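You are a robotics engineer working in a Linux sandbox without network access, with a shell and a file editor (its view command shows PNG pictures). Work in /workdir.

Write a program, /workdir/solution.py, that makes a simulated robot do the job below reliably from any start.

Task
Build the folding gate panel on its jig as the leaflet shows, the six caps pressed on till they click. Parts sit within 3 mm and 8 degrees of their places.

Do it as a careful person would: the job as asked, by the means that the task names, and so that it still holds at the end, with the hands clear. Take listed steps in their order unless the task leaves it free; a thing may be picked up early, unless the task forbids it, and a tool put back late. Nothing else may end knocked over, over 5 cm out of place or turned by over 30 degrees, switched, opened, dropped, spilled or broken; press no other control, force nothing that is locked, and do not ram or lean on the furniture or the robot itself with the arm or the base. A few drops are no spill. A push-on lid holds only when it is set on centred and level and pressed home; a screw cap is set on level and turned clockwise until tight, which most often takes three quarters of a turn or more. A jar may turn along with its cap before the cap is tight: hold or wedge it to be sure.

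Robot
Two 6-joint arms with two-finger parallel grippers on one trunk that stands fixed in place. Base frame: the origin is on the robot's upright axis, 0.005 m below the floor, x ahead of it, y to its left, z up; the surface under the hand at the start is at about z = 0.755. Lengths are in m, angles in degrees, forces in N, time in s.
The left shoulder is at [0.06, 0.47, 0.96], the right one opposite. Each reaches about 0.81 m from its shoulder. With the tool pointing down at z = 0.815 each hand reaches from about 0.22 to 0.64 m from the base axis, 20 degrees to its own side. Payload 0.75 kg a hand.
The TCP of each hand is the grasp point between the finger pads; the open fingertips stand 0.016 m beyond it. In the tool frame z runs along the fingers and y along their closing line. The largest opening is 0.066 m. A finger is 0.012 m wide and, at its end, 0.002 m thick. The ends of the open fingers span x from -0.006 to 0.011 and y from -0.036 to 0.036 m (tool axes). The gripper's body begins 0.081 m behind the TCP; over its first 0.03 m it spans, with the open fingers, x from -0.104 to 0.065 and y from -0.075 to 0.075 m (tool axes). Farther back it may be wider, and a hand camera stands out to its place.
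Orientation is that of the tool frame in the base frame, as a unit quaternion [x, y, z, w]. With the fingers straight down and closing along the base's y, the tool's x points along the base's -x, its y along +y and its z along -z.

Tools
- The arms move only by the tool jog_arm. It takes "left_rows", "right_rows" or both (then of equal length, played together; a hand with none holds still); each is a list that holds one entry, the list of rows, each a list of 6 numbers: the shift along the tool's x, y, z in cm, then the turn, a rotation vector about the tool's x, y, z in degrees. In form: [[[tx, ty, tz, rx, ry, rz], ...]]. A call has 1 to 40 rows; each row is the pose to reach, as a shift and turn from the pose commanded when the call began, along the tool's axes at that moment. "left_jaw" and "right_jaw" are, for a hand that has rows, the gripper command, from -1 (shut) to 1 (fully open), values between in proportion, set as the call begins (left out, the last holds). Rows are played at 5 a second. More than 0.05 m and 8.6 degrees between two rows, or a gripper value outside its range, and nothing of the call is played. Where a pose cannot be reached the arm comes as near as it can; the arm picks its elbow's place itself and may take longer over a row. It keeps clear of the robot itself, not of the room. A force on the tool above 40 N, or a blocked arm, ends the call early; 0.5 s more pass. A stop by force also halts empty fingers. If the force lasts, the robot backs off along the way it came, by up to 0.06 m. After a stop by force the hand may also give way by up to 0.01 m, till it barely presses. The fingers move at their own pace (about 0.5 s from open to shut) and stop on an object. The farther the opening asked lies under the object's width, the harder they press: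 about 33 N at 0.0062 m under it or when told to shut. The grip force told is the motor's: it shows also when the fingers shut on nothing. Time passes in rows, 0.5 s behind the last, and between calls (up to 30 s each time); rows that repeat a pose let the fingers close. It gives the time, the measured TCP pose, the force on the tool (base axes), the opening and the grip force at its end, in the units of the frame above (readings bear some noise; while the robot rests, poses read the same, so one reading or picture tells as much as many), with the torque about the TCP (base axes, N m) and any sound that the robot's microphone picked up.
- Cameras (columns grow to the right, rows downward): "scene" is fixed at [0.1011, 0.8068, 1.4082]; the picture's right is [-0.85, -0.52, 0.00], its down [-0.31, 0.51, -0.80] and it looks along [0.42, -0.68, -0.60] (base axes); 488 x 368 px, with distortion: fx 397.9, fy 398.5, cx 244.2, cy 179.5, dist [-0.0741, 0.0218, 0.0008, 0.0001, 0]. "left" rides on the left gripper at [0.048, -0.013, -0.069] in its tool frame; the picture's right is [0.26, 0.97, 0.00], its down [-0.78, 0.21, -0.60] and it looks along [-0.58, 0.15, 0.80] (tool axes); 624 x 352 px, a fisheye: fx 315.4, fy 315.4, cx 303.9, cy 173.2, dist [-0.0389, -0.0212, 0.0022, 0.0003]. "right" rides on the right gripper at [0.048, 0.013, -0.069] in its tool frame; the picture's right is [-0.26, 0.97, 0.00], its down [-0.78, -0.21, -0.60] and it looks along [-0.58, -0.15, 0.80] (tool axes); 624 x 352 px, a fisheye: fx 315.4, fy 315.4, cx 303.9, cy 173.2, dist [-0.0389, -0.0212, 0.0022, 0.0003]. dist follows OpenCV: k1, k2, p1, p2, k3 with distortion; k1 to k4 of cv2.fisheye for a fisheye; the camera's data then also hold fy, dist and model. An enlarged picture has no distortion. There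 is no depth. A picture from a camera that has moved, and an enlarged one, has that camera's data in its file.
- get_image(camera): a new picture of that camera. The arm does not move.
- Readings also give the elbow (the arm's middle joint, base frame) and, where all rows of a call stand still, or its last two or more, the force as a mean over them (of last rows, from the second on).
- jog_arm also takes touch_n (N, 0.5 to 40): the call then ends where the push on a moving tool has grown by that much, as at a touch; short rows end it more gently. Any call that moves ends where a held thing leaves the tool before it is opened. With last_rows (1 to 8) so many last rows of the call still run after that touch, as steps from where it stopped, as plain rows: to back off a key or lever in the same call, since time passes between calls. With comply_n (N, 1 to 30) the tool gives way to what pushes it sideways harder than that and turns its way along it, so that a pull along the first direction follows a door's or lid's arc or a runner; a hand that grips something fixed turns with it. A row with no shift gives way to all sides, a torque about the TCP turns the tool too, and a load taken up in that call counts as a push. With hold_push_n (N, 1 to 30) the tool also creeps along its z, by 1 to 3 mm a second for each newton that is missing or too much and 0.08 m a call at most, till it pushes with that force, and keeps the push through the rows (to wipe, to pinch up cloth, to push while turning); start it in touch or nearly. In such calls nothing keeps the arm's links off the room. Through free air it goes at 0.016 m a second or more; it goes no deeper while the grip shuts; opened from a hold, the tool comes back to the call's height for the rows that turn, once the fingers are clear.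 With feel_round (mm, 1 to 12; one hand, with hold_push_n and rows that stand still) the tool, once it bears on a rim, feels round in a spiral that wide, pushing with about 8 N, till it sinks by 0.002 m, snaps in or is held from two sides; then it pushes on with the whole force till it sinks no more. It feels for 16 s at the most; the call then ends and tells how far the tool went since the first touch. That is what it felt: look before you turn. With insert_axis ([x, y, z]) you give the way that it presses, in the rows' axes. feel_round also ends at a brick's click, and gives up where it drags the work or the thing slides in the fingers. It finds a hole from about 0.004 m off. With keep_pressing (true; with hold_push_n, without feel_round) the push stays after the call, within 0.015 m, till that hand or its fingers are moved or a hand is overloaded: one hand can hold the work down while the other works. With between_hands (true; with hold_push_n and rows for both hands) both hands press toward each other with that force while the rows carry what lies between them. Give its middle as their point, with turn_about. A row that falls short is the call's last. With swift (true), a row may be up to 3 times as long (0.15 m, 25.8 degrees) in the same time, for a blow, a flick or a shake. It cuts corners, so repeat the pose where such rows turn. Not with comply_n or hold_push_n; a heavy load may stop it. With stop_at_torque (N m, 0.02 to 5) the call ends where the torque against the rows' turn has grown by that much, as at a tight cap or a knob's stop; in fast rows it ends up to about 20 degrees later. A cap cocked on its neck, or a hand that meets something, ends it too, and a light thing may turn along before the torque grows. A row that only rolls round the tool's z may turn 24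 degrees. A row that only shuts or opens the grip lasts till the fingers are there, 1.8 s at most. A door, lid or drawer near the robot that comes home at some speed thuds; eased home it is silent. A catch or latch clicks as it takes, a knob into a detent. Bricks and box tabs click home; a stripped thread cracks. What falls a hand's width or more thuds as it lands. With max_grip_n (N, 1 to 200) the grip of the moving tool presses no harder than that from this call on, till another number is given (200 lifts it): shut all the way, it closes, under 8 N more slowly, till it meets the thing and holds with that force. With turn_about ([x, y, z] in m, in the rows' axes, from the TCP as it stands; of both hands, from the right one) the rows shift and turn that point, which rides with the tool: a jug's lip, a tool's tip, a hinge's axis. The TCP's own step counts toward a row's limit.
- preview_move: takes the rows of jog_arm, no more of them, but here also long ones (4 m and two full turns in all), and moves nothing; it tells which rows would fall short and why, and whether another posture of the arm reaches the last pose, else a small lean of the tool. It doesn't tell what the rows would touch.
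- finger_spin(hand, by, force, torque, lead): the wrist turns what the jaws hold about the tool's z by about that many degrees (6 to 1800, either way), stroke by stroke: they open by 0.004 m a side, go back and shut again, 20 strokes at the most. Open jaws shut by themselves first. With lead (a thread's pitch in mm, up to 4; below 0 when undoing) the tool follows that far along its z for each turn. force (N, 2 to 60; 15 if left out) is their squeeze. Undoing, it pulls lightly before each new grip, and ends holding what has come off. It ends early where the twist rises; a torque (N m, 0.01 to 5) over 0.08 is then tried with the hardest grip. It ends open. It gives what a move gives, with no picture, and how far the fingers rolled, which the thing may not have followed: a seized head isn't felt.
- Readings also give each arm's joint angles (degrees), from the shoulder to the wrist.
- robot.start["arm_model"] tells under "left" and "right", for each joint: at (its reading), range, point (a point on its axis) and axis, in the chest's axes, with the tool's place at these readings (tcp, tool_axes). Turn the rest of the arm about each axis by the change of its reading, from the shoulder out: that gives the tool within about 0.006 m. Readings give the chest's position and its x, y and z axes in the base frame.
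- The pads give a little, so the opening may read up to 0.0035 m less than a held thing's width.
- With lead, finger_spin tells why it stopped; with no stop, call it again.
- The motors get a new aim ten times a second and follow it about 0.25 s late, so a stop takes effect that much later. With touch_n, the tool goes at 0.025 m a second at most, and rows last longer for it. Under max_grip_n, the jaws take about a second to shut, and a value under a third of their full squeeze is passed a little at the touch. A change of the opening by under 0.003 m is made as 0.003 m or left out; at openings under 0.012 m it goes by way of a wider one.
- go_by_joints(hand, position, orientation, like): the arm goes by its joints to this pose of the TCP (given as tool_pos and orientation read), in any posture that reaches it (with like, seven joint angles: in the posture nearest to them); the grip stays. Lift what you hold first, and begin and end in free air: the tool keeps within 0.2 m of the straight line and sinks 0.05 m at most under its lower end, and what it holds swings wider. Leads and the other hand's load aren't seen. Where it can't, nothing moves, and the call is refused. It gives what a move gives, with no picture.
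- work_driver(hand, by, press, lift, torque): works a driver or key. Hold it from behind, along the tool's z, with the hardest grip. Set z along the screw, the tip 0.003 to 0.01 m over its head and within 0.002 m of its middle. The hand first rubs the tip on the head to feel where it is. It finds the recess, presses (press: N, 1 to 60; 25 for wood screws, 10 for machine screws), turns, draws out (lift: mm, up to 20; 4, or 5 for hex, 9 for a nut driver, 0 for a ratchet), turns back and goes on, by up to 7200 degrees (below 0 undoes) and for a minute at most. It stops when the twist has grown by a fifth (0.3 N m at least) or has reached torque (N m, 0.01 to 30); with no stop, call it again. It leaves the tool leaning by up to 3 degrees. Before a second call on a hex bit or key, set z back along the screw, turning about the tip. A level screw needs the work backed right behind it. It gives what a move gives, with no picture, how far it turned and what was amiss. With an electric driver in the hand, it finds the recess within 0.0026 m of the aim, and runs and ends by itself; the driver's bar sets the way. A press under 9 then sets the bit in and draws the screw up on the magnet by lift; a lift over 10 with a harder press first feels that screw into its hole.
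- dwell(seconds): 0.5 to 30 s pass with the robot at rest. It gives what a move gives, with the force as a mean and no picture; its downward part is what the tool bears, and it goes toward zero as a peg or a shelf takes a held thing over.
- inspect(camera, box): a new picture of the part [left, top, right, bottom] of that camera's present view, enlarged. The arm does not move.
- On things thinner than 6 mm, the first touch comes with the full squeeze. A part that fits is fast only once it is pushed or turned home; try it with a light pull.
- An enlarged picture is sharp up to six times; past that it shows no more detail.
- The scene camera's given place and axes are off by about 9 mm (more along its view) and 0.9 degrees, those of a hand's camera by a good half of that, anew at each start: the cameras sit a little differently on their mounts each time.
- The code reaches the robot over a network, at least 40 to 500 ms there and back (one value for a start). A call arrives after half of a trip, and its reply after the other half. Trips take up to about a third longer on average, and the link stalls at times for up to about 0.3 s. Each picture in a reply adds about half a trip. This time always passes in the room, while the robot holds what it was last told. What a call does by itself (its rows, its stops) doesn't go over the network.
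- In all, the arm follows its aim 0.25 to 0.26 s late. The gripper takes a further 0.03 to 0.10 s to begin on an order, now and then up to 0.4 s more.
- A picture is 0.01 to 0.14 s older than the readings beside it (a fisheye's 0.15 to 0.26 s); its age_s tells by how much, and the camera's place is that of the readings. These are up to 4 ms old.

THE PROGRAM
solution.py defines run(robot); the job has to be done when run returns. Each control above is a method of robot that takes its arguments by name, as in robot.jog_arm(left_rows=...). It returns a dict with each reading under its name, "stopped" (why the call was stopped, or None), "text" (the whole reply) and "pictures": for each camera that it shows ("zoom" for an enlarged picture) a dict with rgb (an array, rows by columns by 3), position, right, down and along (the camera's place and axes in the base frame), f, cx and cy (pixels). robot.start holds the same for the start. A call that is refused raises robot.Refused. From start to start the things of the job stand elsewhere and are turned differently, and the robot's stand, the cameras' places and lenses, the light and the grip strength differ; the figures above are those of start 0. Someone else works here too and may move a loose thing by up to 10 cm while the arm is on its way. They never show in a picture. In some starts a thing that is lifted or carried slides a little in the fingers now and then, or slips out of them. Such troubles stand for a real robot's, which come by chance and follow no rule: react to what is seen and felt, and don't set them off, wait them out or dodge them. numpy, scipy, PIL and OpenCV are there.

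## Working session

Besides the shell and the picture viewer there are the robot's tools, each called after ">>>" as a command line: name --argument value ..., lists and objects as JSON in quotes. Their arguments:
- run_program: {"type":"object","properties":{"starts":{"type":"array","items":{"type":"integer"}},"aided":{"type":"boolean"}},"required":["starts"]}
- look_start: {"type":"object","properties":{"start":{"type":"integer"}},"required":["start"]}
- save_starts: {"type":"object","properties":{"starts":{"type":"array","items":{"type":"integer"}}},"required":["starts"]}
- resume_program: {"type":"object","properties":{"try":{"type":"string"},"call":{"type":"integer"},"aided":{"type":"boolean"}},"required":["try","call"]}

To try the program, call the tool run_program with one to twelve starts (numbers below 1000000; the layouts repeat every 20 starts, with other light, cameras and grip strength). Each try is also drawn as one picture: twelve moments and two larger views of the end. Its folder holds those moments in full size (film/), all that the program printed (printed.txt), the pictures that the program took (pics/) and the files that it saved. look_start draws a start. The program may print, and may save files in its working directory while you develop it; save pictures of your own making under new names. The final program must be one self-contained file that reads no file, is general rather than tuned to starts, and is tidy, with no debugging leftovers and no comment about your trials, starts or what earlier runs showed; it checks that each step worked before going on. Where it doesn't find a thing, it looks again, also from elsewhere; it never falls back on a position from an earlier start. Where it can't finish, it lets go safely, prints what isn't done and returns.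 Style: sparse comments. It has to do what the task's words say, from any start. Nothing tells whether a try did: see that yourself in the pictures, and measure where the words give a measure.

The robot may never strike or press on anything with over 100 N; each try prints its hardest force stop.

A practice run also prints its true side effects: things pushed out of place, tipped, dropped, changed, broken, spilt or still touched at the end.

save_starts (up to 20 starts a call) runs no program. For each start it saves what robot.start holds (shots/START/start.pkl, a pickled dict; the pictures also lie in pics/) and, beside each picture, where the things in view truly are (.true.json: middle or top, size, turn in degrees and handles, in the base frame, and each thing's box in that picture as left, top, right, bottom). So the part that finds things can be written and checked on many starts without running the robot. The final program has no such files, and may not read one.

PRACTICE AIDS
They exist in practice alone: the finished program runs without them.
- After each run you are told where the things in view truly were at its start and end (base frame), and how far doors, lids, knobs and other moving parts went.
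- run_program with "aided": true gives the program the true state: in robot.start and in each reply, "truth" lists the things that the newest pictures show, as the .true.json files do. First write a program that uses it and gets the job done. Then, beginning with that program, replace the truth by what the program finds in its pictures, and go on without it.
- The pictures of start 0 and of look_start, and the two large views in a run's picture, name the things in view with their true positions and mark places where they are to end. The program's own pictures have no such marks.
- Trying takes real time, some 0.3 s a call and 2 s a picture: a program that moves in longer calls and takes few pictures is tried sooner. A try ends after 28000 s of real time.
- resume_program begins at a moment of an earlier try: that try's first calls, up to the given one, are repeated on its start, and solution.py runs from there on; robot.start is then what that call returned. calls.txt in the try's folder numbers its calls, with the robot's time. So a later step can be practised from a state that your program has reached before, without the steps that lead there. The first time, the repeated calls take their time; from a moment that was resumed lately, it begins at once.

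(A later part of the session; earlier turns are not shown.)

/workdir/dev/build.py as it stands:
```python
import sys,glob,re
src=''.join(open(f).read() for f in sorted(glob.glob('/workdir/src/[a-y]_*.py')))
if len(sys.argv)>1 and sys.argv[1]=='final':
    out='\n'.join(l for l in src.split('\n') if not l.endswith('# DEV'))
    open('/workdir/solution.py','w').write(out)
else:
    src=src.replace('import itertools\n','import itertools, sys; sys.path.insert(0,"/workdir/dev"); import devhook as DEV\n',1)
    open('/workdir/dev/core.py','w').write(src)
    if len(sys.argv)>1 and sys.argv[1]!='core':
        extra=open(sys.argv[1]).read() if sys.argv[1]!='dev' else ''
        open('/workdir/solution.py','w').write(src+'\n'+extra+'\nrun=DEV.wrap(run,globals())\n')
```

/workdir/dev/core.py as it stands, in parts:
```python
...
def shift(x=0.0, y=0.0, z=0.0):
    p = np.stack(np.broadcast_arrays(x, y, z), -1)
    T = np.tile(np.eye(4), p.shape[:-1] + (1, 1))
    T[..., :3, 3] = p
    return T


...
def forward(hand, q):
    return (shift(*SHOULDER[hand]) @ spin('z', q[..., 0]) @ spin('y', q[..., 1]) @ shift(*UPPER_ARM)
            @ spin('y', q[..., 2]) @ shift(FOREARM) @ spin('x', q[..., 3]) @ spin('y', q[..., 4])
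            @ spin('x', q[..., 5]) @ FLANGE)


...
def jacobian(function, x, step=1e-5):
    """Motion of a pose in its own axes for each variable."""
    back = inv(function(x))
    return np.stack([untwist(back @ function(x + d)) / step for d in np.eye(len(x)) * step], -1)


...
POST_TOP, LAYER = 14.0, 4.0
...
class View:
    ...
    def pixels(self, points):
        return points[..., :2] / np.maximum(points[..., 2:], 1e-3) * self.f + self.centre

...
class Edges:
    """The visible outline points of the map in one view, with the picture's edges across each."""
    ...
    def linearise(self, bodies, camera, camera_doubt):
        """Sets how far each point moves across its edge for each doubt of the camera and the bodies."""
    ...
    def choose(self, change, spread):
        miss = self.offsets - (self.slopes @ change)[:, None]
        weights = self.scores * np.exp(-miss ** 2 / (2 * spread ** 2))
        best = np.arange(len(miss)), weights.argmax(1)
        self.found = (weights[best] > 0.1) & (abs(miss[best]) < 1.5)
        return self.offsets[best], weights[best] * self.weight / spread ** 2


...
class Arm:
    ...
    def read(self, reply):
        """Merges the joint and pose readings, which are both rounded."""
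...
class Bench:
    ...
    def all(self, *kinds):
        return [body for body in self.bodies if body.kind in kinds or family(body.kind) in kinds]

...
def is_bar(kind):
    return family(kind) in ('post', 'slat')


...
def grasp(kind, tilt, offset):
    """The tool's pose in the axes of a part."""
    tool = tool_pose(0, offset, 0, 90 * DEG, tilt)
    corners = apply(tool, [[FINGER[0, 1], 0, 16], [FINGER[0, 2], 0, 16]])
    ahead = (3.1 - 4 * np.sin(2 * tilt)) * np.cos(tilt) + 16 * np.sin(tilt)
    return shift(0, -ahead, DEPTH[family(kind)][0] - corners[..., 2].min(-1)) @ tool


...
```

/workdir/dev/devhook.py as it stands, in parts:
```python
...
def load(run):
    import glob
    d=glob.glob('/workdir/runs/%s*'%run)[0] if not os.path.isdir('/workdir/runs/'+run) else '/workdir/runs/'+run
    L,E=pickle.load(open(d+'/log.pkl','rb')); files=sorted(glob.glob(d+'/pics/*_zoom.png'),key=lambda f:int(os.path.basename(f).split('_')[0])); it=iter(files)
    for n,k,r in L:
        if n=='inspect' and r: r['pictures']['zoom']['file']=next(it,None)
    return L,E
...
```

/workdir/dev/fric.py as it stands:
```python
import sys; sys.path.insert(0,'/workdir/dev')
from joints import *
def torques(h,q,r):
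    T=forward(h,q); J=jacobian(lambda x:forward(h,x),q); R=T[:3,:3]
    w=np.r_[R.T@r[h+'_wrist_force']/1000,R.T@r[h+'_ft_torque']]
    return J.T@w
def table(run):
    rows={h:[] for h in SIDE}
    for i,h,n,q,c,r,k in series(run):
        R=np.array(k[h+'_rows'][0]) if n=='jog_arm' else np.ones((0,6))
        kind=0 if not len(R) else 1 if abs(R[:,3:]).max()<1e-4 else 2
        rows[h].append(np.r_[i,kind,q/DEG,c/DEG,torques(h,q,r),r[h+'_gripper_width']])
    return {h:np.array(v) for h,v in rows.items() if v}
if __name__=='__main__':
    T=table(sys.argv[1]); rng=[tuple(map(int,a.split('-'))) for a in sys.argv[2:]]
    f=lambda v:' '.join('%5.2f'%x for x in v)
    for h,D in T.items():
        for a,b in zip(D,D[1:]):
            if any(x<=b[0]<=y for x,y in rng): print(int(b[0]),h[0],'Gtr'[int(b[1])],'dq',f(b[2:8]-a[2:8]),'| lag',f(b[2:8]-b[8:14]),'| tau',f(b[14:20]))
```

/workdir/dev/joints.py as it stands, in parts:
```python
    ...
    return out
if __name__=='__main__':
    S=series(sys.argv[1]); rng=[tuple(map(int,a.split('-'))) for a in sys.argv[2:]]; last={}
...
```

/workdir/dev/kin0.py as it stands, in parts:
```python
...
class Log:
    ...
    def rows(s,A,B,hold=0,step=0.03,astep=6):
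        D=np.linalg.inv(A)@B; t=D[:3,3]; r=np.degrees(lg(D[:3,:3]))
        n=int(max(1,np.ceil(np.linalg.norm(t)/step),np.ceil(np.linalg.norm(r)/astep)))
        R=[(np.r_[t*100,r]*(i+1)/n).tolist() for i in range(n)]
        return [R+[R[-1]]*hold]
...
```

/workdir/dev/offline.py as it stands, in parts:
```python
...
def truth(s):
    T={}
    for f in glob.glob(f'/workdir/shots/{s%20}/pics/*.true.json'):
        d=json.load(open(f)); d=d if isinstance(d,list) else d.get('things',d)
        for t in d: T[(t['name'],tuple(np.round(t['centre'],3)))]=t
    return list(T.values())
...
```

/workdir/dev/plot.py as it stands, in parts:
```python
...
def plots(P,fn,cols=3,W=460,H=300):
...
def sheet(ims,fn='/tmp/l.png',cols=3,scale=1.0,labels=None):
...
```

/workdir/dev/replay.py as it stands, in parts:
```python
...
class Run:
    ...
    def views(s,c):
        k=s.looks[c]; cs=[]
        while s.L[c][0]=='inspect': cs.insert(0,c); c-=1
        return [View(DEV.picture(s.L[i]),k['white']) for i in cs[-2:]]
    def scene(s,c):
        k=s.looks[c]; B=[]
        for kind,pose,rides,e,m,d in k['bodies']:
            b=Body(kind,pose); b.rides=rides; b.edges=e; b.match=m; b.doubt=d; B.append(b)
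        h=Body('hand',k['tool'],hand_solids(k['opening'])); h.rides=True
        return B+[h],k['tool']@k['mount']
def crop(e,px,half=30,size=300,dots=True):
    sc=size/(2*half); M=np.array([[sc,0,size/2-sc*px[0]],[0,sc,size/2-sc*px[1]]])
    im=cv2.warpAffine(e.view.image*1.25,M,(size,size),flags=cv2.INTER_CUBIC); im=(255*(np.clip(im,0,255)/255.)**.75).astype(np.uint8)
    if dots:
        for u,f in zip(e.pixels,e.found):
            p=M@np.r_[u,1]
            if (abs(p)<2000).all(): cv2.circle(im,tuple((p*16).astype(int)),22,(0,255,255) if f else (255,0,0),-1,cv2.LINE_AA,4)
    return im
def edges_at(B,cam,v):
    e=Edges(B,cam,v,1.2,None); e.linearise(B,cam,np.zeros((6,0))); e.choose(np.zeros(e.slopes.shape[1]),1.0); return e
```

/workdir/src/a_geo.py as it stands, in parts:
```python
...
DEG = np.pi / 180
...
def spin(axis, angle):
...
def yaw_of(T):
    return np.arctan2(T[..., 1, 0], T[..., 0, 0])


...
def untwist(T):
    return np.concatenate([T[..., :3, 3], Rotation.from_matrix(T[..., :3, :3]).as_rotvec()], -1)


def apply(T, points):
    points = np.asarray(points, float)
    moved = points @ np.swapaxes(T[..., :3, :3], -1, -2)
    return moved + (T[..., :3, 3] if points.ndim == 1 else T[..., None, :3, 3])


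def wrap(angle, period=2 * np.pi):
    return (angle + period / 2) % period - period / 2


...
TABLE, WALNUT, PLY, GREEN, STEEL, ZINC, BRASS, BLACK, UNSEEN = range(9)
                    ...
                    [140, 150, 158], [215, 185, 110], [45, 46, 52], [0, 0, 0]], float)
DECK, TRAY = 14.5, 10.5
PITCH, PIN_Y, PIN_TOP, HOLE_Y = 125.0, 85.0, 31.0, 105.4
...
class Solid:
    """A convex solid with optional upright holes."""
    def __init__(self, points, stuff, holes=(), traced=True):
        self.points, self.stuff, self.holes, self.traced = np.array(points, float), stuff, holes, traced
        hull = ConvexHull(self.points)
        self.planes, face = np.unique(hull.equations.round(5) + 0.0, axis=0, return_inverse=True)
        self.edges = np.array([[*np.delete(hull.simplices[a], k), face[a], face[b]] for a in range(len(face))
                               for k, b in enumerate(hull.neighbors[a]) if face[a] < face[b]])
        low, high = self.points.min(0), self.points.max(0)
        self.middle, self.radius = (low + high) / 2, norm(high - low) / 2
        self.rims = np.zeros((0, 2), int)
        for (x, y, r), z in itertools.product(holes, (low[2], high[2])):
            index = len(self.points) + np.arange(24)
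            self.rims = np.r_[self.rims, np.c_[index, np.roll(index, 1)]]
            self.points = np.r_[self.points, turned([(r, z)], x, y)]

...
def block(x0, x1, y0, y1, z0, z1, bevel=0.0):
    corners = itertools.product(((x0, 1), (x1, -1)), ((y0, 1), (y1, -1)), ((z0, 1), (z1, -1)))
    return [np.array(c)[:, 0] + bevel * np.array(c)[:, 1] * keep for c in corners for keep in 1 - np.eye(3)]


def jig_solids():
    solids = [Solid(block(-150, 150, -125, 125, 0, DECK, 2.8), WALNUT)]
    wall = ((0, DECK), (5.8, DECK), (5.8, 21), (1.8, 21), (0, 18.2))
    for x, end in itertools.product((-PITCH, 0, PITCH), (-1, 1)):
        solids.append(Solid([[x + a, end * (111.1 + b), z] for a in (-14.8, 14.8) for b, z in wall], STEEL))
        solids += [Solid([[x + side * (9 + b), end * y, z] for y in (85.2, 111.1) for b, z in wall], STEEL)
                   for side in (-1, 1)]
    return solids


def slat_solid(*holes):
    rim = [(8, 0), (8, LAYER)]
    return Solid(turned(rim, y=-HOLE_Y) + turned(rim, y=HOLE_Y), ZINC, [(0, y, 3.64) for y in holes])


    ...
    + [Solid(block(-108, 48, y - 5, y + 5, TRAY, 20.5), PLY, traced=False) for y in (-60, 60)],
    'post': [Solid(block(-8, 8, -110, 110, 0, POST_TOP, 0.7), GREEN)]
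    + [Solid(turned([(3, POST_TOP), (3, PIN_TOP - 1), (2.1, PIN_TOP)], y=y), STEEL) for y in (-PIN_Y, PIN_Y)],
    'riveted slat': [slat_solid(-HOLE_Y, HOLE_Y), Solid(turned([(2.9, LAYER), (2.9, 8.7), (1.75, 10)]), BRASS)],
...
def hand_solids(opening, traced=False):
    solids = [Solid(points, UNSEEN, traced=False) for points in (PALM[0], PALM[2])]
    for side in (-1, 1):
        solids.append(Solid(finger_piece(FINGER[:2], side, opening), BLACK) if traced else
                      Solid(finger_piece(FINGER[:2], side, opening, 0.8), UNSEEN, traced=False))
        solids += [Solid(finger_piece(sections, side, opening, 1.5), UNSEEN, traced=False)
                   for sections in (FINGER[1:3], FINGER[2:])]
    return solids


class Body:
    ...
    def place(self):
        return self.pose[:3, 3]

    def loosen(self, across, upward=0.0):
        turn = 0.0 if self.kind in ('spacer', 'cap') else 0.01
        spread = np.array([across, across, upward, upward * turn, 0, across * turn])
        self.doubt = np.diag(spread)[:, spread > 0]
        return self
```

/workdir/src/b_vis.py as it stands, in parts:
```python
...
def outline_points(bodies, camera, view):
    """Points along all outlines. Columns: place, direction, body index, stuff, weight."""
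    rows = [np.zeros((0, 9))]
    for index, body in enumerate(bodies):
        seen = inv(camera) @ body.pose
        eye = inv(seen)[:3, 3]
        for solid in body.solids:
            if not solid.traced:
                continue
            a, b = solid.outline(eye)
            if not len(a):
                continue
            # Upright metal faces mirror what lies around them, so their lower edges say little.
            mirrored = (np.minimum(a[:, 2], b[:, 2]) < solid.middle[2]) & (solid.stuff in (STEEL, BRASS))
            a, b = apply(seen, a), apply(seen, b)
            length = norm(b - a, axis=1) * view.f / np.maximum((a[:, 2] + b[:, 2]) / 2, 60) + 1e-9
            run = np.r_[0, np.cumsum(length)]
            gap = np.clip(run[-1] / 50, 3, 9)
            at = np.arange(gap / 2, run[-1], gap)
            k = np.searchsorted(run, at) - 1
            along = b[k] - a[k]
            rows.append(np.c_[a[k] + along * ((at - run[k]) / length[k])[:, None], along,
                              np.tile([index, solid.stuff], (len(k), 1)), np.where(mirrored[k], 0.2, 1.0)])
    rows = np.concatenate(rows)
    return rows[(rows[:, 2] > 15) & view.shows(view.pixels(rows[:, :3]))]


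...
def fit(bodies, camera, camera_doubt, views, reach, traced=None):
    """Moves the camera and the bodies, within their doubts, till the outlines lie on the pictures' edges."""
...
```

View /tmp/l.png

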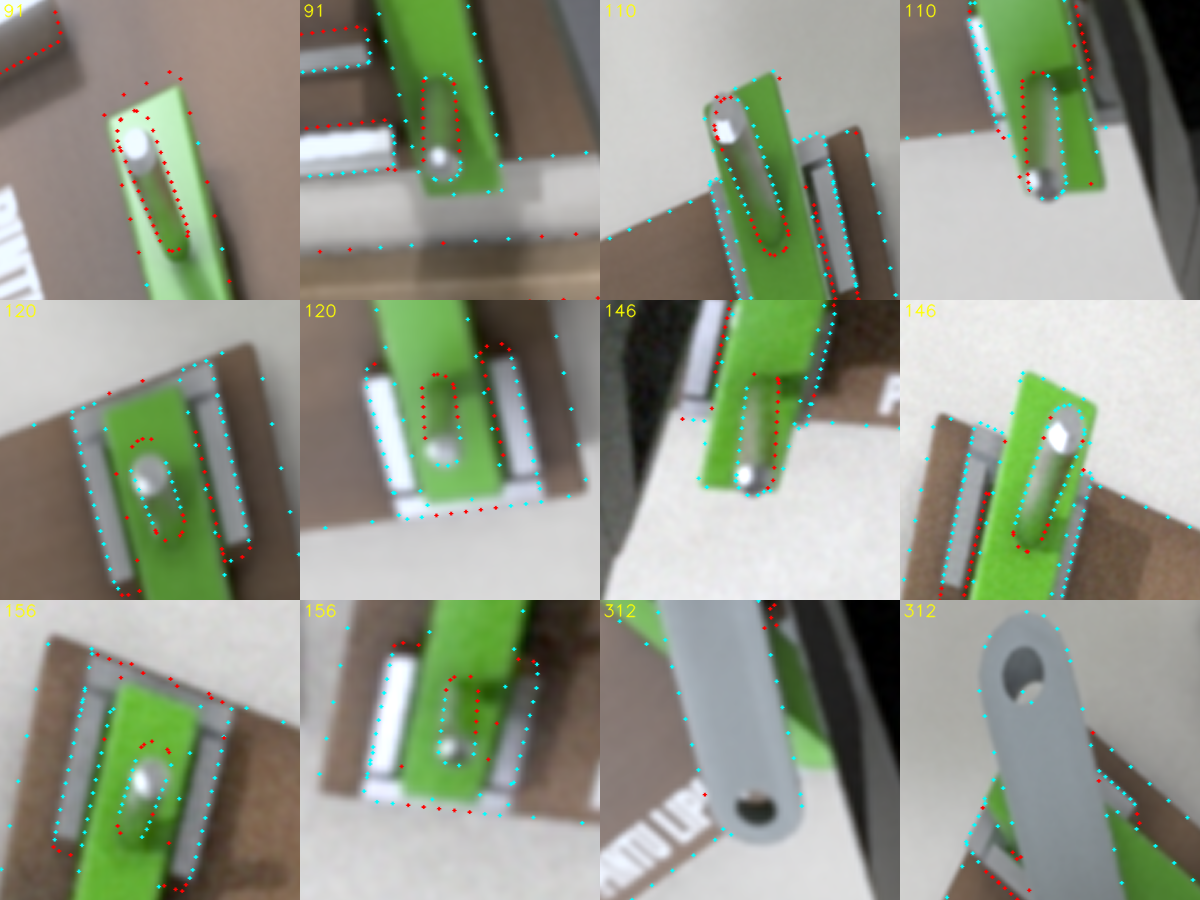

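```bash
cd /workdir && python - <<'EOF'
import sys; sys.path.insert(0,'/workdir/dev')
import devhook as D, numpy as np
np.set_printoptions(precision=4)
L,E=D.load('017')
for c in (1,2): print({k:v for k,v in list(L[c][2]['pictures'].values())[0].items() if k in('f','fy','cx','cy','dist')})
for c in (7,8,9,119,120,155,156): print(c,L[c][1],{k:v for k,v in L[c][2]['pictures']['zoom'].items() if k!='file'})
print(L[120][2]['text'])
import pickle
for n in (0,1,2,3): p=pickle.load(open(f'shots/{n}/start.pkl','rb'))['pictures']['left']; print(p['f'],p['cx'],p['cy'],p['rgb'].shape)
EOF
```

```text
{'f': 315.4, 'cx': 303.9, 'cy': 173.2, 'fy': 315.4, 'dist': array([-0.0389, -0.0212,  0.0022,  0.0003])}
{'f': 315.4, 'cx': 303.9, 'cy': 173.2, 'fy': 315.4, 'dist': array([-0.0389, -0.0212,  0.0022,  0.0003])}
7 {'camera': 'right', 'box': [0, 0, 624, 352]} {'position': array([ 0.3696, -0.0809,  1.1531]), 'right': array([-0.1224, -0.9818, -0.1456]), 'down': array([-0.992 ,  0.1164,  0.0489]), 'along': array([-0.031 ,  0.1504, -0.9881]), 'f': 145.5, 'cx': 311.8, 'cy': 311.8, 'age_s': 0.24}
8 {'camera': 'right', 'box': [128, 0, 480, 346]} {'position': array([ 0.3698, -0.0807,  1.1529]), 'right': array([-0.1224, -0.9818, -0.1454]), 'down': array([-0.992 ,  0.1164,  0.0489]), 'along': array([-0.031 ,  0.1502, -0.9881]), 'f': 416.3, 'cx': 311.6, 'cy': 312.3, 'age_s': 0.221}
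9 {'camera': 'right', 'box': [60, 0, 548, 352]} {'position': array([ 0.3698, -0.0807,  1.1529]), 'right': array([-0.1224, -0.9818, -0.1454]), 'down': array([-0.992 ,  0.1164,  0.0489]), 'along': array([-0.031 ,  0.1502, -0.9881]), 'f': 237.0, 'cx': 311.6, 'cy': 306.2, 'age_s': 0.212}
119 {'camera': 'right', 'box': [0, 0, 624, 352]} {'position': array([ 0.4775, -0.1313,  0.9024]), 'right': array([-0.2768, -0.9515, -0.1343]), 'down': array([-0.9418,  0.241 ,  0.2345]), 'along': array([-0.1907,  0.1914, -0.9628]), 'f': 145.5, 'cx': 311.8, 'cy': 311.8, 'age_s': 0.22}
120 {'camera': 'right', 'box': [128, 0, 480, 346]} {'position': array([ 0.4775, -0.1313,  0.9024]), 'right': array([-0.2768, -0.9515, -0.1343]), 'down': array([-0.9418,  0.241 ,  0.2345]), 'along': array([-0.1907,  0.1914, -0.9628]), 'f': 416.3, 'cx': 311.6, 'cy': 312.3, 'age_s': 0.224}
155 {'camera': 'left', 'box': [0, 0, 624, 352]} {'position': array([0.4419, 0.1372, 0.9085]), 'right': array([ 0.1932, -0.9796,  0.0555]), 'down': array([-0.9776, -0.1874,  0.0963]), 'along': array([-0.0839, -0.0728, -0.9938]), 'f': 145.5, 'cx': 311.8, 'cy': 311.8, 'age_s': 0.187}
156 {'camera': 'left', 'box': [128, 0, 480, 346]} {'position': array([0.4419, 0.1372, 0.9085]), 'right': array([ 0.1932, -0.9796,  0.0555]), 'down': array([-0.9776, -0.1874,  0.0963]), 'along': array([-0.0839, -0.0728, -0.9938]), 'f': 416.3, 'cx': 311.6, 'cy': 312.3, 'age_s': 0.168}
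1.32 times; it has an f, cx and cy of its own
315.4 303.9 173.2 (352, 624, 3)
315.4 303.9 173.2 (352, 624, 3)
315.4 303.9 173.2 (352, 624, 3)
315.4 303.9 173.2 (352, 624, 3)
```

```bash
cd /workdir && python - <<'EOF'
import re
s=open('dev/fric.py').read()
s=s.replace("T=forward(h,q); J=jacobian(lambda x:forward(h,x),q)","T=forward(h,q); J=jacobian(lambda x:forward(h,x)@shift(z=-199.7),q)")
open('dev/fric.py','w').write(s)
EOF
ls runs/*/log.pkl; cat > /tmp/t.py <<'EOF'
import sys,glob; sys.path.insert(0,'/workdir/dev')
from fric import *
from plot import plots
np.set_printoptions(precision=3)
ALL=[]
for f in sorted(glob.glob('runs/01[2-7]*/log.pkl')):
    try: T=table(f.split('/')[1])
    except Exception as e: print(f,repr(e)[:60]); continue
    ALL+=list(T.values())
A=np.concatenate([D[1:] for D in ALL]); d=np.concatenate([np.diff(D,axis=0) for D in ALL])
m=(A[:,1]==1)&(abs(d[:,8:14]).max(1)>.01); still=(A[:,1]==1)&(abs(d[:,8:14]).max(1)<.01)&(A[:,20]>.04)
print(m.sum(),still.sum(),'still dtau sd/1.41',d[still,14:20].std(0)/1.41,'dq',d[still,2:8].std(0))
P=[]
for j in range(6):
    x=(d[:,2+j]-d[:,8+j])[m];y=d[m,14+j];k=(x@y)/(x@x);k2=(y@y)/(x@y);print(j,'kp %.2f %.2f'%(k,k2),'res Nm %.3f'%(y-k*x).std())
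    P.append(('dtau vs dlag %d'%j,[(x,y,0)]))
for j in range(6):
    P.append(('tau vs dq %d'%j,[(np.clip(d[k,2+j],-1,1),A[k,14+j],0) for k in(m,A[:,1]==2)]))
plots(P,'/tmp/p.png',cols=3,H=250)
L,E=DEV.load('017')
o=[(i,np.subtract(r['right_mean force'],0)) for i,(n,k,r) in enumerate(L) if r and 'right_mean force' in r and 122<i<280]
print([(i,len(L[i][1]['left_rows'][0]),*v.tolist()) for i,v in o])
print(np.std([r['right_wrist_force']+r['right_ft_torque'] for i,(n,k,r) in enumerate(L) if r and 'right_wrist_force' in r and 124<i<280],axis=0))
print([(i,r['left_mean force'],r['left_wrist_force']) for i,(n,k,r) in enumerate(L) if r and 'left_mean force' in r][:6])
EOF
python /tmp/t.py
```

```text
runs/003_start19/log.pkl
runs/004_start19/log.pkl
runs/005_start10/log.pkl
runs/005_start19/log.pkl
runs/006_start19/log.pkl
runs/007_start19/log.pkl
runs/008_start10/log.pkl
runs/008_start19/log.pkl
runs/009_start19/log.pkl
runs/010_start19/log.pkl
runs/011_start19/log.pkl
runs/012_start19/log.pkl
runs/013_start19/log.pkl
runs/014_start19/log.pkl
runs/015_start19/log.pkl
runs/016_start19/log.pkl
runs/017_start19/log.pkl
238 41 still dtau sd/1.41 [0.235 0.288 0.196 0.04  0.057 0.033] dq [0.008 0.029 0.047 0.097 0.05  0.107]
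0 kp 0.93 4.65 res Nm 0.332
1 kp 2.77 3.27 res Nm 0.432
2 kp 2.33 2.89 res Nm 0.437
3 kp 0.34 0.82 res Nm 0.054
4 kp 1.02 1.35 res Nm 0.133
5 kp -0.07 -0.91 res Nm 0.046
[(131, 3, 6.98, 0.97, 3.59), (152, 3, 6.99, 1.1, 3.63), (154, 1, 7.05, 0.97, 3.43), (169, 3, 7.17, 1.22, 3.56), (198, 3, 6.93, 0.96, 3.27), (200, 1, 6.9, 0.92, 3.22), (218, 3, 6.82, 1.11, 3.37), (236, 3, 6.93, 0.95, 3.26), (238, 1, 6.85, 0.82, 3.1), (253, 3, 6.68, 0.84, 3.12), (276, 3, 6.66, 1.12, 3.07), (278, 1, 6.52, 0.99, 2.87)]
[0.505 0.442 0.454 0.021 0.022 0.018]
[(5, [8.08, -1.26, 3.09], [7.8, -0.7, 3.7]), (10, [8.08, -0.92, 3.46], [7.8, -1.5, 3.7]), (55, [-8.96, 1.58, 1.75], [-9.9, 1.3, 1.5]), (79, [2.97, -3.92, -1.39], [2.8, -3.8, -2.0]), (81, [2.34, -3.45, -6.31], [3.5, -5.1, -6.3]), (94, [7.87, -0.94, 3.4], [7.9, -0.2, 3.9])]
```

View /tmp/p.png

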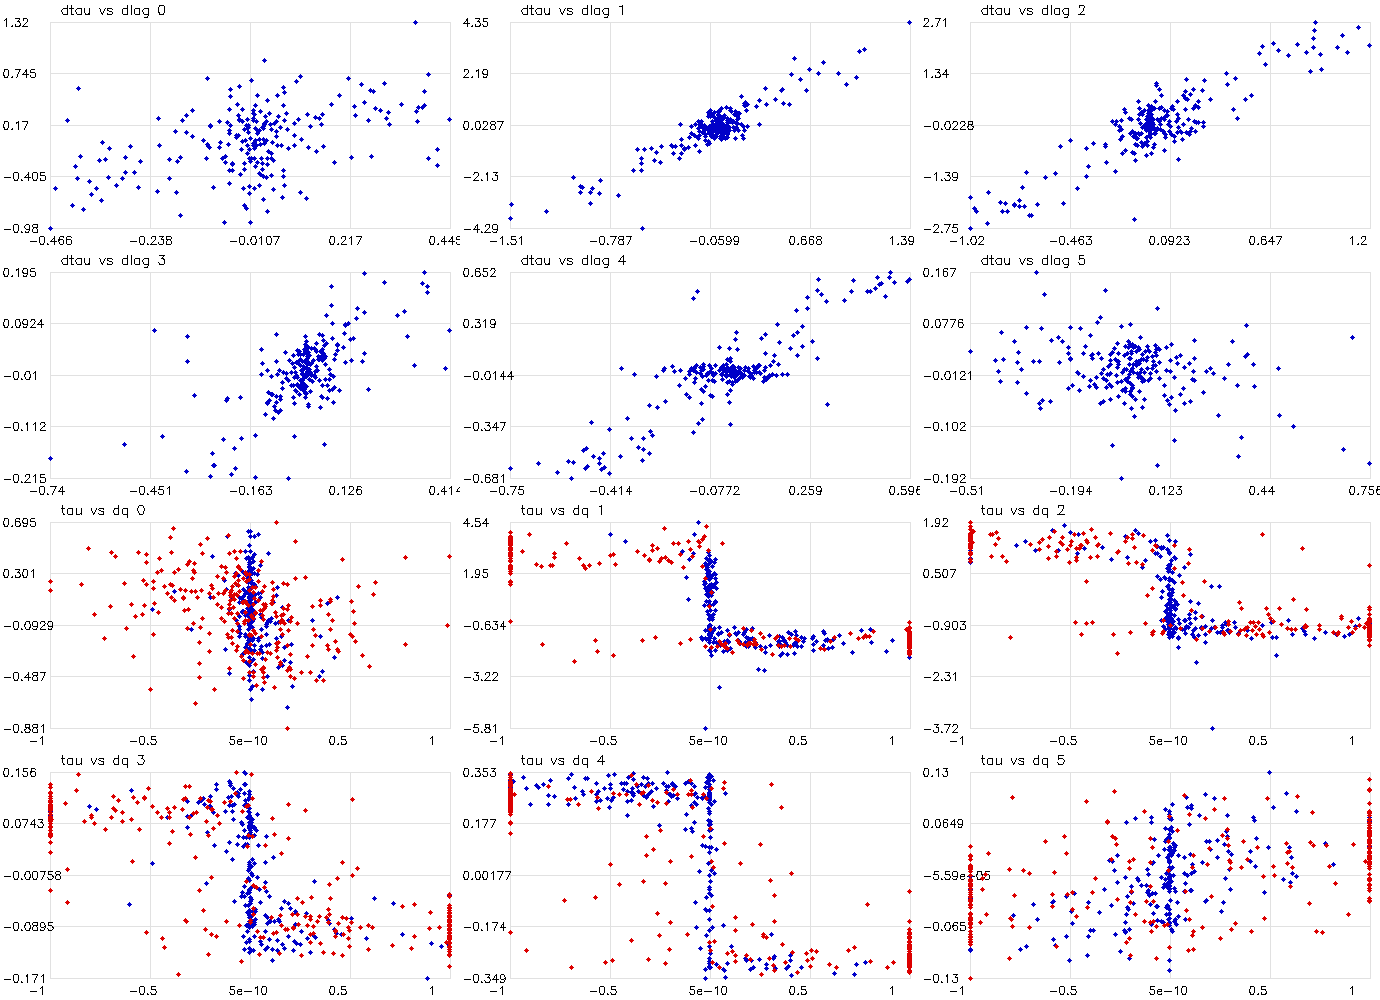

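```bash
cd /workdir && cat > dev/ed.py <<'EOF'
def sub(fn,old,new,count=1):
    p='/workdir/src/'+fn; s=open(p).read()
    assert s.count(old)==count,(fn,s.count(old),old[:60]); open(p,'w').write(s.replace(old,new))
def between(fn,start,end,new):
    p='/workdir/src/'+fn; s=open(p).read(); assert s.count(start)==1,(fn,s.count(start),start)
    a=s.index(start); b=s.index(end,a+1) if end else len(s); open(p,'w').write(s[:a]+new+s[b:])
EOF
cp -r src /tmp/src_ctx2; python - <<'EOF'
import sys; sys.path.insert(0,'/workdir/dev')
from ed import *
between('a_geo.py','def jig_solids','def slat_solid','''def jig_solids():
    """The deck and its nests, whose inner faces mirror the posts."""
    solids = [Solid(block(-150, 150, -125, 125, 0, DECK, 2.8), WALNUT)]
    for x, end, (a, b, stuff) in itertools.product((-PITCH, 0, PITCH), (-1, 1), ((1.8, 5.8, STEEL), (0, 1.8, UNSEEN))):
        wall = ((a, DECK), (b, DECK), (b, NEST_TOP), (a, min(NEST_TOP, 18.2 + 2 * a)))
        solids.append(Solid([[x + side * (9 + b), end * (111.1 + d), z] for side in (-1, 1) for d, z in wall], stuff))
        solids += [Solid([[x + side * (9 + d), end * y, z] for y in (85.2, 111.1) for d, z in wall], stuff)
                   for side in (-1, 1)]
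    return solids


''')
sub('a_geo.py','DECK, TRAY = 14.5, 10.5','DECK, NEST_TOP, TRAY = 14.5, 21.0, 10.5')
sub('a_geo.py',"self.points, self.stuff, self.holes, self.traced = np.array(points, float), stuff, holes, traced","self.points, self.stuff, self.holes = np.array(points, float), stuff, holes\n        self.traced = traced and stuff != UNSEEN")
sub('a_geo.py',"(3, PIN_TOP - 1), (2.1, PIN_TOP)","(3, PIN_TOP - 1.3), (1.7, PIN_TOP)")
s=open('src/a_geo.py').read().replace("UNSEEN, traced=False)","UNSEEN)"); open('src/a_geo.py','w').write(s)
between('b_vis.py',"            # Upright metal","    rows = np.concatenate(rows)",'''            if solid.stuff in (STEEL, BRASS):
                # Upright metal faces mirror what lies around them, so only their upper edges show.
                upper = np.minimum(a[:, 2], b[:, 2]) > solid.middle[2]
                a, b = a[upper], b[upper]
            a, b = apply(seen, a), apply(seen, b)
            length = norm(b - a, axis=1)
            steps = length * view.f / np.maximum((a[:, 2] + b[:, 2]) / 2, 60) / np.where(length > 20, 9, 2.5)
            steps = np.minimum(steps, length / np.where(length > 20, 2, 0.4)) + 1e-9
            run = np.r_[0, np.cumsum(steps)]
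            at = np.arange(0.5, run[-1])
            k = np.searchsorted(run, at) - 1
            along = b[k] - a[k]
            rows.append(np.c_[a[k] + along * ((at - run[k]) / steps[k])[:, None], along,
                              np.tile([index, solid.stuff, 1.0], (len(k), 1))])
''')
sub('b_vis.py',"            if not len(a):\n                continue\n","")
EOF
cat > /tmp/t.py <<'EOF'
import sys,time; sys.path.insert(0,'/workdir/dev')
from replay import *
R=Run('017')
def rel(B,b): j=[x for x in B if x.kind=='jig'][0]; D=inv(j.pose)@b.pose; return np.r_[D[:2,3],wrap(yaw_of(D),np.pi)/DEG]
t=time.time()
for c in (83,88,91,120,140,143,156,178,181,202,225,228,230,240,260,263,270,280,285,299,302,312,322):
    B,cam=R.scene(c); V=R.views(c); P=[b for b in B if b.kind=='post' and not b.rides and abs(rel(B,b)[0])<140 and (abs(rel(B,b)[0])>100 or c<100)]
    for b in B: b.doubt=np.zeros((6,0)) if b.kind in('jig','hand') else b.loosen(.7).doubt
    for b in P: b.loosen(2)
    fit(B,cam,np.diag([1,1,1,.005,.005,.005]),V,5)
    print(c,*['%s %.2f/%3.0f'%(rel(B,b),b.match,b.edges) for b in sorted(P,key=lambda b:b.place[1])],sep='   ')
print(time.time()-t)
for c in (97,103,106,110,115,134,140,143,146):
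    B,cam=R.scene(c); V=R.views(c); b=[b for b in B if b.rides][0]
    tips=apply(inv(b.pose)@B[-1].pose,[3,0,14]);turns=np.diag([.02,.02,.005]); b.doubt=2*np.block([[np.diag([0.6, 1.0, 0.4]), np.cross(tips, turns).T], [np.zeros((3, 3)), turns]])
    fit(B,cam,np.diag([1,1,1,.005,.005,.005]),V,5); H=inv(B[-1].pose)@b.pose; G=min([grasp('post',27*DEG,0)@H@spin('z',a) for a in(0,np.pi)],key=lambda T:abs(yaw_of(T)))
    print(c,untwist(G)/[1,1,1,DEG,DEG,DEG],round(b.match,2))
EOF
python dev/build.py && python /tmp/t.py
```

```text
83   [-29.98  70.19  89.77] 0.81/261
88   [-29.88  70.36  89.78] 0.94/238
91   [-29.76  70.08  89.74] 0.84/278
120   [-125.12   -1.9    -0.13] 0.89/235
140   [-123.28   -0.      0.01] 1.00/ 34
143   [-122.44   -1.62   -0.72] 1.00/ 28
156   [-122.86    0.34   -0.19] 0.97/ 37   [125.46  -1.24   0.04] 0.89/225
178   [-123.64    0.19   -0.27] 0.88/ 68   [124.5    1.22  -0.08] 1.00/ 44
181   [-123.54    1.06   -0.12] 1.00/ 50   [124.47   0.14  -0.25] 0.96/ 48
202   [-123.97    0.52   -0.41] 1.00/ 57   [123.99   1.69   0.14] 0.96/ 51
225   [-125.01    1.28   -0.06] 0.88/ 97   [125.97   0.05   0.1 ] 0.20/  5
228   [-124.84   -0.63   -0.11] 0.91/113   [125.97   0.78   0.1 ] 0.33/  3
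230   [-124.83   -0.61   -0.09] 0.92/113   [125.97   0.25   0.1 ] 0.00/  3
240   [-125.      0.82   -0.07] 0.79/112   [124.61   0.52   0.49] 0.48/ 25
260   [-124.54   -1.72   -0.19] 1.00/ 27   [125.48  -0.42  -0.01] 0.57/129
263   [-124.88   -0.04   -0.26] 0.00/  0   [125.25   0.04  -0.  ] 0.74/158
270   [-124.88   -0.04   -0.26] 0.00/  0   [125.23  -0.09   0.01] 0.71/156
280   [-124.15   -0.01   -0.28] 0.80/ 10   [124.9   -0.74  -0.06] 0.90/153
285   [-125.81   -1.37    0.07] 0.98/ 41   [124.88  -0.63  -0.14] 0.00/  0
299   [-124.64   -0.8    -0.3 ] 0.99/106   [125.16  -1.38   0.04] 0.86/  7
302   [-124.45    0.71   -0.23] 0.99/107   [124.31   0.79  -0.49] 1.00/  5
312   [-124.38    0.85   -0.25] 0.99/109   [124.43   0.85  -0.45] 1.00/  5
322   [-124.51   -0.06   -0.32] 0.90/105   [123.29  -1.65   0.54] 0.82/ 22
2.8793957233428955
97 [-0.36 -4.43 -1.58  0.93  2.05 -0.15] 0.73
103 [-0.22 -2.6  -1.82  0.15  0.67  0.05] 0.91
106 [-0.25 -1.78 -1.68 -0.31  0.69  0.13] 0.86
110 [-0.23 -2.34 -1.76 -0.04  0.61  0.08] 0.87
115 [-1.04 -2.77 -1.71  0.6   4.56  0.25] 0.83
134 [-0.12 -1.08 -0.35  0.52  0.56 -0.2 ] 0.95
140 [ 0.58  1.35 -1.16 -0.27 -2.22 -0.24] 0.9
143 [-0.    0.42 -0.2  -0.34 -0.04 -0.25] 0.96
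146 [-0.    0.49 -0.26 -0.34  0.09 -0.23] 0.95
```

```bash
cd /workdir && cat > /tmp/t2.py <<'EOF'
import sys; sys.path.insert(0,'/workdir/dev')
from replay import *
R=Run('017'); ims=[];lab=[]
for c in (91,120,156):
    B,cam=R.scene(c); V=R.views(c); bar=min([b for b in B if is_bar(b.kind)],key=lambda b:norm(b.place-B[-1].place))
    for b in B: b.doubt=np.zeros((6,0)) if b.kind in('jig','hand') else b.loosen(.7).doubt
    bar.loosen(2); cam=fit(B,cam,np.diag([1,1,1,.005,.005,.005]),V,5); v=V[0]; e=edges_at(B,cam,v)
    for y in (-1,1):
        p=apply(inv(cam)@bar.pose,[0,y*105,14]); ims.append(crop(e,v.pixels(p),24*145/p[2],400)); lab.append('%d y%+d'%(c,y))
sheet(ims[::2]+ims[1::2],cols=3,labels=lab[::2]+lab[1::2])
EOF
python /tmp/t2.py && echo ok
```

```text
ok
```

View /tmp/l.png

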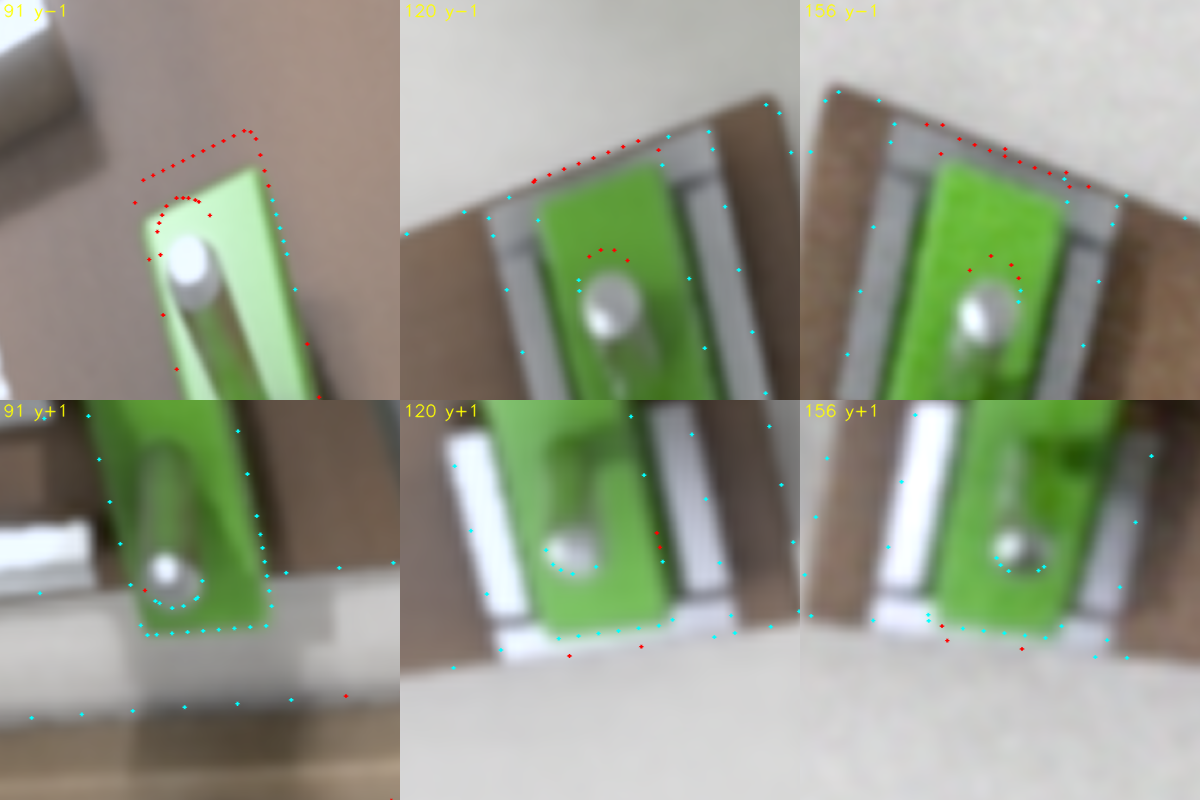

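```bash
cd /workdir && cat > dev/bundle1.py <<'EOF'
import sys; sys.path.insert(0,'/workdir/dev')
from replay import *
def shape_cols(e,B,cam,hand):
    P=e.points; f=e.view.f; g=np.c_[e.normal,-(e.normal*P[:,:2]).sum(1)/P[:,2]]*f/P[:,2:]; C={}
    def put(n,m,v): C.setdefault(n,np.zeros(len(P)))[m]+=v
    for i,b in enumerate(B):
        m=np.flatnonzero(e.owner==i); back=inv(b.pose)@cam; p=apply(back,P[m]); l=g[m]@back[:3,:3].T; x,y,z=p.T; S=np.sign
        if b.kind=='jig':
            d=z<DECK+.1; n=~d; xc=np.round(x/125)*125
            put('jig x',m,d*(abs(x)>146)*S(x)*l[:,0]); put('jig y',m,d*(abs(y)>121)*S(y)*l[:,1]); put('jig z',m,d*(z>7)*l[:,2])
            put('pitch',m,n*S(xc)*l[:,0]); put('nest w',m,n*S(x-xc)*l[:,0]); put('nest yo',m,n*(abs(y)>110)*S(y)*l[:,1]); put('nest yi',m,n*(abs(y)<90)*S(y)*l[:,1])
        if b.kind=='post':
            n=z>POST_TOP+1; d=~n; r=np.c_[x,y-S(y)*85]; r/=norm(r,axis=1)[:,None]
            put('post l',m,d*(abs(y)>108)*S(y)*l[:,1]); put('post w',m,d*S(x)*l[:,0]); put('post top',m,d*(z>7)*l[:,2]); put('post foot',m,d*(z<7)*l[:,2])
            put('pin y',m,n*S(y)*l[:,1]); put('pin z',m,n*l[:,2]); put('pin r',m,n*(r*l[:,:2]).sum(1))
        if 'd slat' in b.kind or 'n slat' in b.kind:
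            put('slat l',m,(abs(y)>100)*S(y)*l[:,1]); put('slat w',m,(abs(x)>7)*S(x)*l[:,0])
    u=P[:,:2]/P[:,2:]; n=e.normal*f/100; A=slice(None)
    put(hand+' f%',A,(u*n).sum(1)); put(hand+' asp%',A,u[:,1]*n[:,1]); put(hand+' cx%',A,n[:,0]); put(hand+' cy%',A,n[:,1]); put(hand+' k%',A,(u*n).sum(1)*(u*u).sum(1))
    if f<200: put('wide f%',A,(u*n).sum(1)); put('wide cx px',A,e.normal[:,0]); put('wide cy px',A,e.normal[:,1])
    return C
def bundle(run,calls,fixed=()):
    R=Run(run); data=[]; names=[]
    for c in calls or R.looks:
        B,cam=R.scene(c); V=R.views(c); jig=B[0]
        if V[0].f>200 or norm(cam[:2,3]-jig.place[:2])>190: continue
        for b in B:
            b.doubt=np.zeros((6,0)) if b.kind in('jig','hand') else np.diag([1,2,2,.02,.02,.01]) if b.rides else b.loosen(2).doubt
        sets=[Edges(B,cam,v,4,None) for v in V]
        for e in sets:
            e.linearise(B,cam,np.diag([3,3,3,.01,.01,.01])); e.C=shape_cols(e,B,cam,R.looks[c]['hand'][0]); names+=[n for n in e.C if n not in names and not any(x in n for x in fixed)]
            ok=np.array([b.kind=='jig' or b.rides or (abs(apply(inv(jig.pose),b.place)[:2])<150).all() and b.match>.6 and not(run=='017' and c>200 and abs(apply(inv(jig.pose),b.place)[0])<100) for b in B]); e.weight=e.weight*ok[e.owner]
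        data.append((c,sets))
    N=len(names); th=np.zeros(N); loc={}
    for c,sets in data:
        loc[c]=np.zeros(sets[0].slopes.shape[1])
        for e in sets: e.slopes=np.c_[np.array([e.C.get(n,np.zeros(len(e.points))) for n in names]).T,e.slopes]
    for spread in(4,4,3,2,1.5,1,1):
        H=np.eye(N);b=np.zeros(N);keep={};res=[]
        for c,sets in data:
            n=len(loc[c]);I=np.diag(np.r_[np.zeros(N),np.ones(n)]);p=np.zeros(N+n)
            for e in sets:
                o,w=e.choose(np.r_[th,loc[c]],spread);I+=e.slopes.T@(e.slopes*w[:,None]);p+=e.slopes.T@(w*o);res+=list((o-e.slopes@np.r_[th,loc[c]])[e.found&(e.weight>0)])
            K=inv(I[N:,N:]);H+=I[:N,:N]-I[:N,N:]@K@I[N:,:N];b+=p[:N]-I[:N,N:]@K@p[N:];keep[c]=K,I[N:,:N],p[N:]
        th=np.linalg.solve(H,b)
        for c,(K,X,p) in keep.items(): loc[c]=K@(p-X@th)
    print(len(data),'looks rms %.3f n %d'%(np.std(res),len(res)),'; '.join('%s %.2f±%.2f'%t for t in zip(names,th,np.sqrt(np.diag(inv(H)))*.5)))
if __name__=='__main__':
    for fixed in((),('asp','k%','wide'),('%','wide')): bundle(sys.argv[1],None,fixed)
EOF
python dev/bundle1.py 017
```

```text
38 looks rms 0.386 n 14005 jig x -0.15±0.14; jig y -0.24±0.12; jig z 0.61±0.04; pitch -0.00±0.12; nest w 0.21±0.02; nest yo -0.06±0.11; nest yi -0.47±0.10; post l -0.68±0.13; post w -0.12±0.01; post top -0.01±0.13; post foot 0.07±0.14; pin y -0.44±0.12; pin z 0.16±0.13; pin r -0.09±0.03; slat l 0.31±0.30; slat w 0.01±0.02; l f% 0.24±0.15; l asp% 0.06±0.04; l cx% -0.19±0.08; l cy% 0.10±0.09; l k% -0.10±0.02; wide f% -0.01±0.03; wide cx px 0.11±0.01; wide cy px 0.17±0.02; r f% 0.31±0.18; r asp% 0.10±0.06; r cx% -0.17±0.11; r cy% 0.12±0.18; r k% 0.01±0.03
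38 looks rms 0.389 n 13991 jig x -0.24±0.14; jig y -0.32±0.12; jig z 0.61±0.04; pitch -0.08±0.12; nest w 0.21±0.02; nest yo -0.13±0.11; nest yi -0.53±0.10; post l -0.67±0.13; post w -0.11±0.01; post top -0.08±0.12; post foot 0.08±0.14; pin y -0.44±0.12; pin z 0.12±0.13; pin r -0.08±0.03; slat l 0.30±0.30; slat w 0.00±0.02; l f% 0.35±0.15; l cx% -0.23±0.08; l cy% -0.03±0.09; r f% 0.41±0.17; r cx% -0.16±0.11; r cy% 0.32±0.15
38 looks rms 0.390 n 13993 jig x -0.09±0.13; jig y -0.19±0.11; jig z 0.64±0.04; pitch 0.05±0.11; nest w 0.22±0.02; nest yo -0.01±0.10; nest yi -0.44±0.09; post l -0.56±0.12; post w -0.10±0.01; post top -0.07±0.12; post foot 0.15±0.14; pin y -0.42±0.12; pin z 0.14±0.13; pin r -0.07±0.03; slat l 0.45±0.30; slat w 0.01±0.02
```

```bash
cd /workdir && python - <<'EOF'
import sys; sys.path.insert(0,'/workdir/dev')
from ed import *
sub('a_geo.py','0, DECK, 2.8)','0, DECK, 2.3)')
sub('a_geo.py','(1.8, 5.8, STEEL)','(1.8, 6.0, STEEL)')
sub('a_geo.py','end * (111.1 + d)','end * (111 + d)')
sub('a_geo.py','(85.2, 111.1)','(85, 111)')
sub('a_geo.py','block(-8, 8, -110, 110, 0, POST_TOP, 0.7)','block(-7.95, 7.95, -109.6, 109.6, 0, POST_TOP, 0.9)')
from offline import truth
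print({(t['name'],tuple(t['size'])) for s in range(20) for t in truth(s) if 'size' in t})
EOF
python dev/build.py; python dev/bundle1.py 017 | tail -2; python /tmp/t.py
```

```text
{('brass spacer', (0.016, 0.016, 0.004)), ('press cap', (0.016, 0.015, 0.014)), ('plain slat', (0.016, 0.226, 0.004)), ('riveted slat', (0.016, 0.226, 0.01)), ('gate slat board', (0.23, 0.25, 0.021)), ('gate jig', (0.3, 0.25, 0.021)), ('gate post', (0.016, 0.22, 0.031))}
38 looks rms 0.381 n 14025 jig x -0.25±0.14; jig y -0.29±0.12; jig z 0.26±0.04; pitch -0.09±0.12; nest w 0.03±0.02; nest yo -0.15±0.11; nest yi -0.28±0.09; post l -0.35±0.13; post w -0.06±0.01; post top 0.18±0.13; post foot 0.07±0.14; pin y -0.58±0.12; pin z 0.27±0.13; pin r -0.09±0.03; slat l 0.36±0.30; slat w 0.00±0.02; l f% 0.27±0.15; l cx% -0.20±0.08; l cy% -0.07±0.09; r f% 0.20±0.17; r cx% -0.19±0.11; r cy% 0.24±0.15
38 looks rms 0.382 n 14021 jig x -0.16±0.13; jig y -0.21±0.11; jig z 0.27±0.04; pitch -0.01±0.11; nest w 0.04±0.02; nest yo -0.07±0.10; nest yi -0.23±0.09; post l -0.28±0.12; post w -0.05±0.01; post top 0.18±0.12; post foot 0.10±0.14; pin y -0.57±0.11; pin z 0.28±0.13; pin r -0.08±0.03; slat l 0.45±0.30; slat w 0.01±0.02
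83   [-30.95  70.27  89.76] 0.93/259
88   [-30.59  70.42  89.78] 0.97/235
91   [-30.02  70.26  89.77] 0.85/275
120   [-125.09   -0.98   -0.13] 0.94/235
140   [-123.52   -0.4     0.08] 0.97/ 32
143   [-122.8    -1.62   -0.88] 1.00/ 27
156   [-123.34   -0.33   -0.06] 0.95/ 37   [125.44  -0.34   0.06] 0.90/221
178   [-124.     -0.43   -0.06] 0.93/ 68   [124.58   0.41  -0.07] 0.98/ 44
181   [-123.75    0.09   -0.11] 0.98/ 50   [124.31   0.14  -0.09] 0.94/ 47
202   [-124.07   -0.17   -0.23] 0.91/ 55   [124.49   0.85   0.06] 0.98/ 50
225   [-125.07    0.68    0.01] 0.80/102   [125.97  -0.32   0.09] 0.00/  5
228   [-124.97   -0.55   -0.1 ] 0.93/114   [125.97   0.39   0.1 ] 0.00/  3
230   [-124.97   -0.52   -0.09] 0.94/114   [125.97   0.25   0.1 ] 0.00/  3
240   [-125.11    0.17   -0.07] 0.80/106   [124.85   0.37   0.33] 0.30/ 23
260   [-124.47   -0.98   -0.19] 0.96/ 28   [125.61  -0.17  -0.07] 0.75/128
263   [-124.88   -0.04   -0.26] 0.00/  0   [125.29   0.1   -0.1 ] 0.73/161
270   [-124.88   -0.04   -0.26] 0.00/  0   [125.26  -0.07  -0.06] 0.71/162
280   [-124.19    0.07   -0.43] 0.80/ 10   [124.97  -0.64  -0.15] 0.80/154
285   [-125.76   -0.76    0.08] 0.95/ 41   [124.88  -0.63  -0.14] 0.00/  0
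299   [-124.88   -0.8    -0.23] 0.99/106   [125.04  -2.03  -0.06] 0.83/  6
302   [-124.85   -0.06   -0.18] 0.99/110   [124.33   0.05  -0.49] 1.00/  6
312   [-124.76    0.08   -0.21] 0.98/106   [124.39  -0.02  -0.46] 1.00/  5
322   [-124.76   -0.02   -0.22] 0.89/102   [123.42  -1.07   0.32] 0.86/ 22
2.9041266441345215
97 [-0.35 -3.78 -1.15  0.64  2.06 -0.08] 0.72
103 [-0.23 -2.46 -1.5   0.16  0.85  0.07] 0.92
106 [-1.01 -1.67 -1.26 -0.23  4.61  0.13] 0.83
110 [-0.22 -2.33 -1.4  -0.01  0.68  0.1 ] 0.86
115 [-0.91 -3.41 -1.53  1.    3.74  0.16] 0.88
134 [ 0.48 -0.78 -0.09  0.5  -2.28 -0.23] 0.94
140 [ 0.53  1.21 -0.93 -0.05 -1.82 -0.21] 0.91
143 [-0.07 -0.15  0.12 -0.01  0.33 -0.2 ] 0.95
146 [-0.07 -0.18  0.1   0.01  0.44 -0.17] 0.96
```

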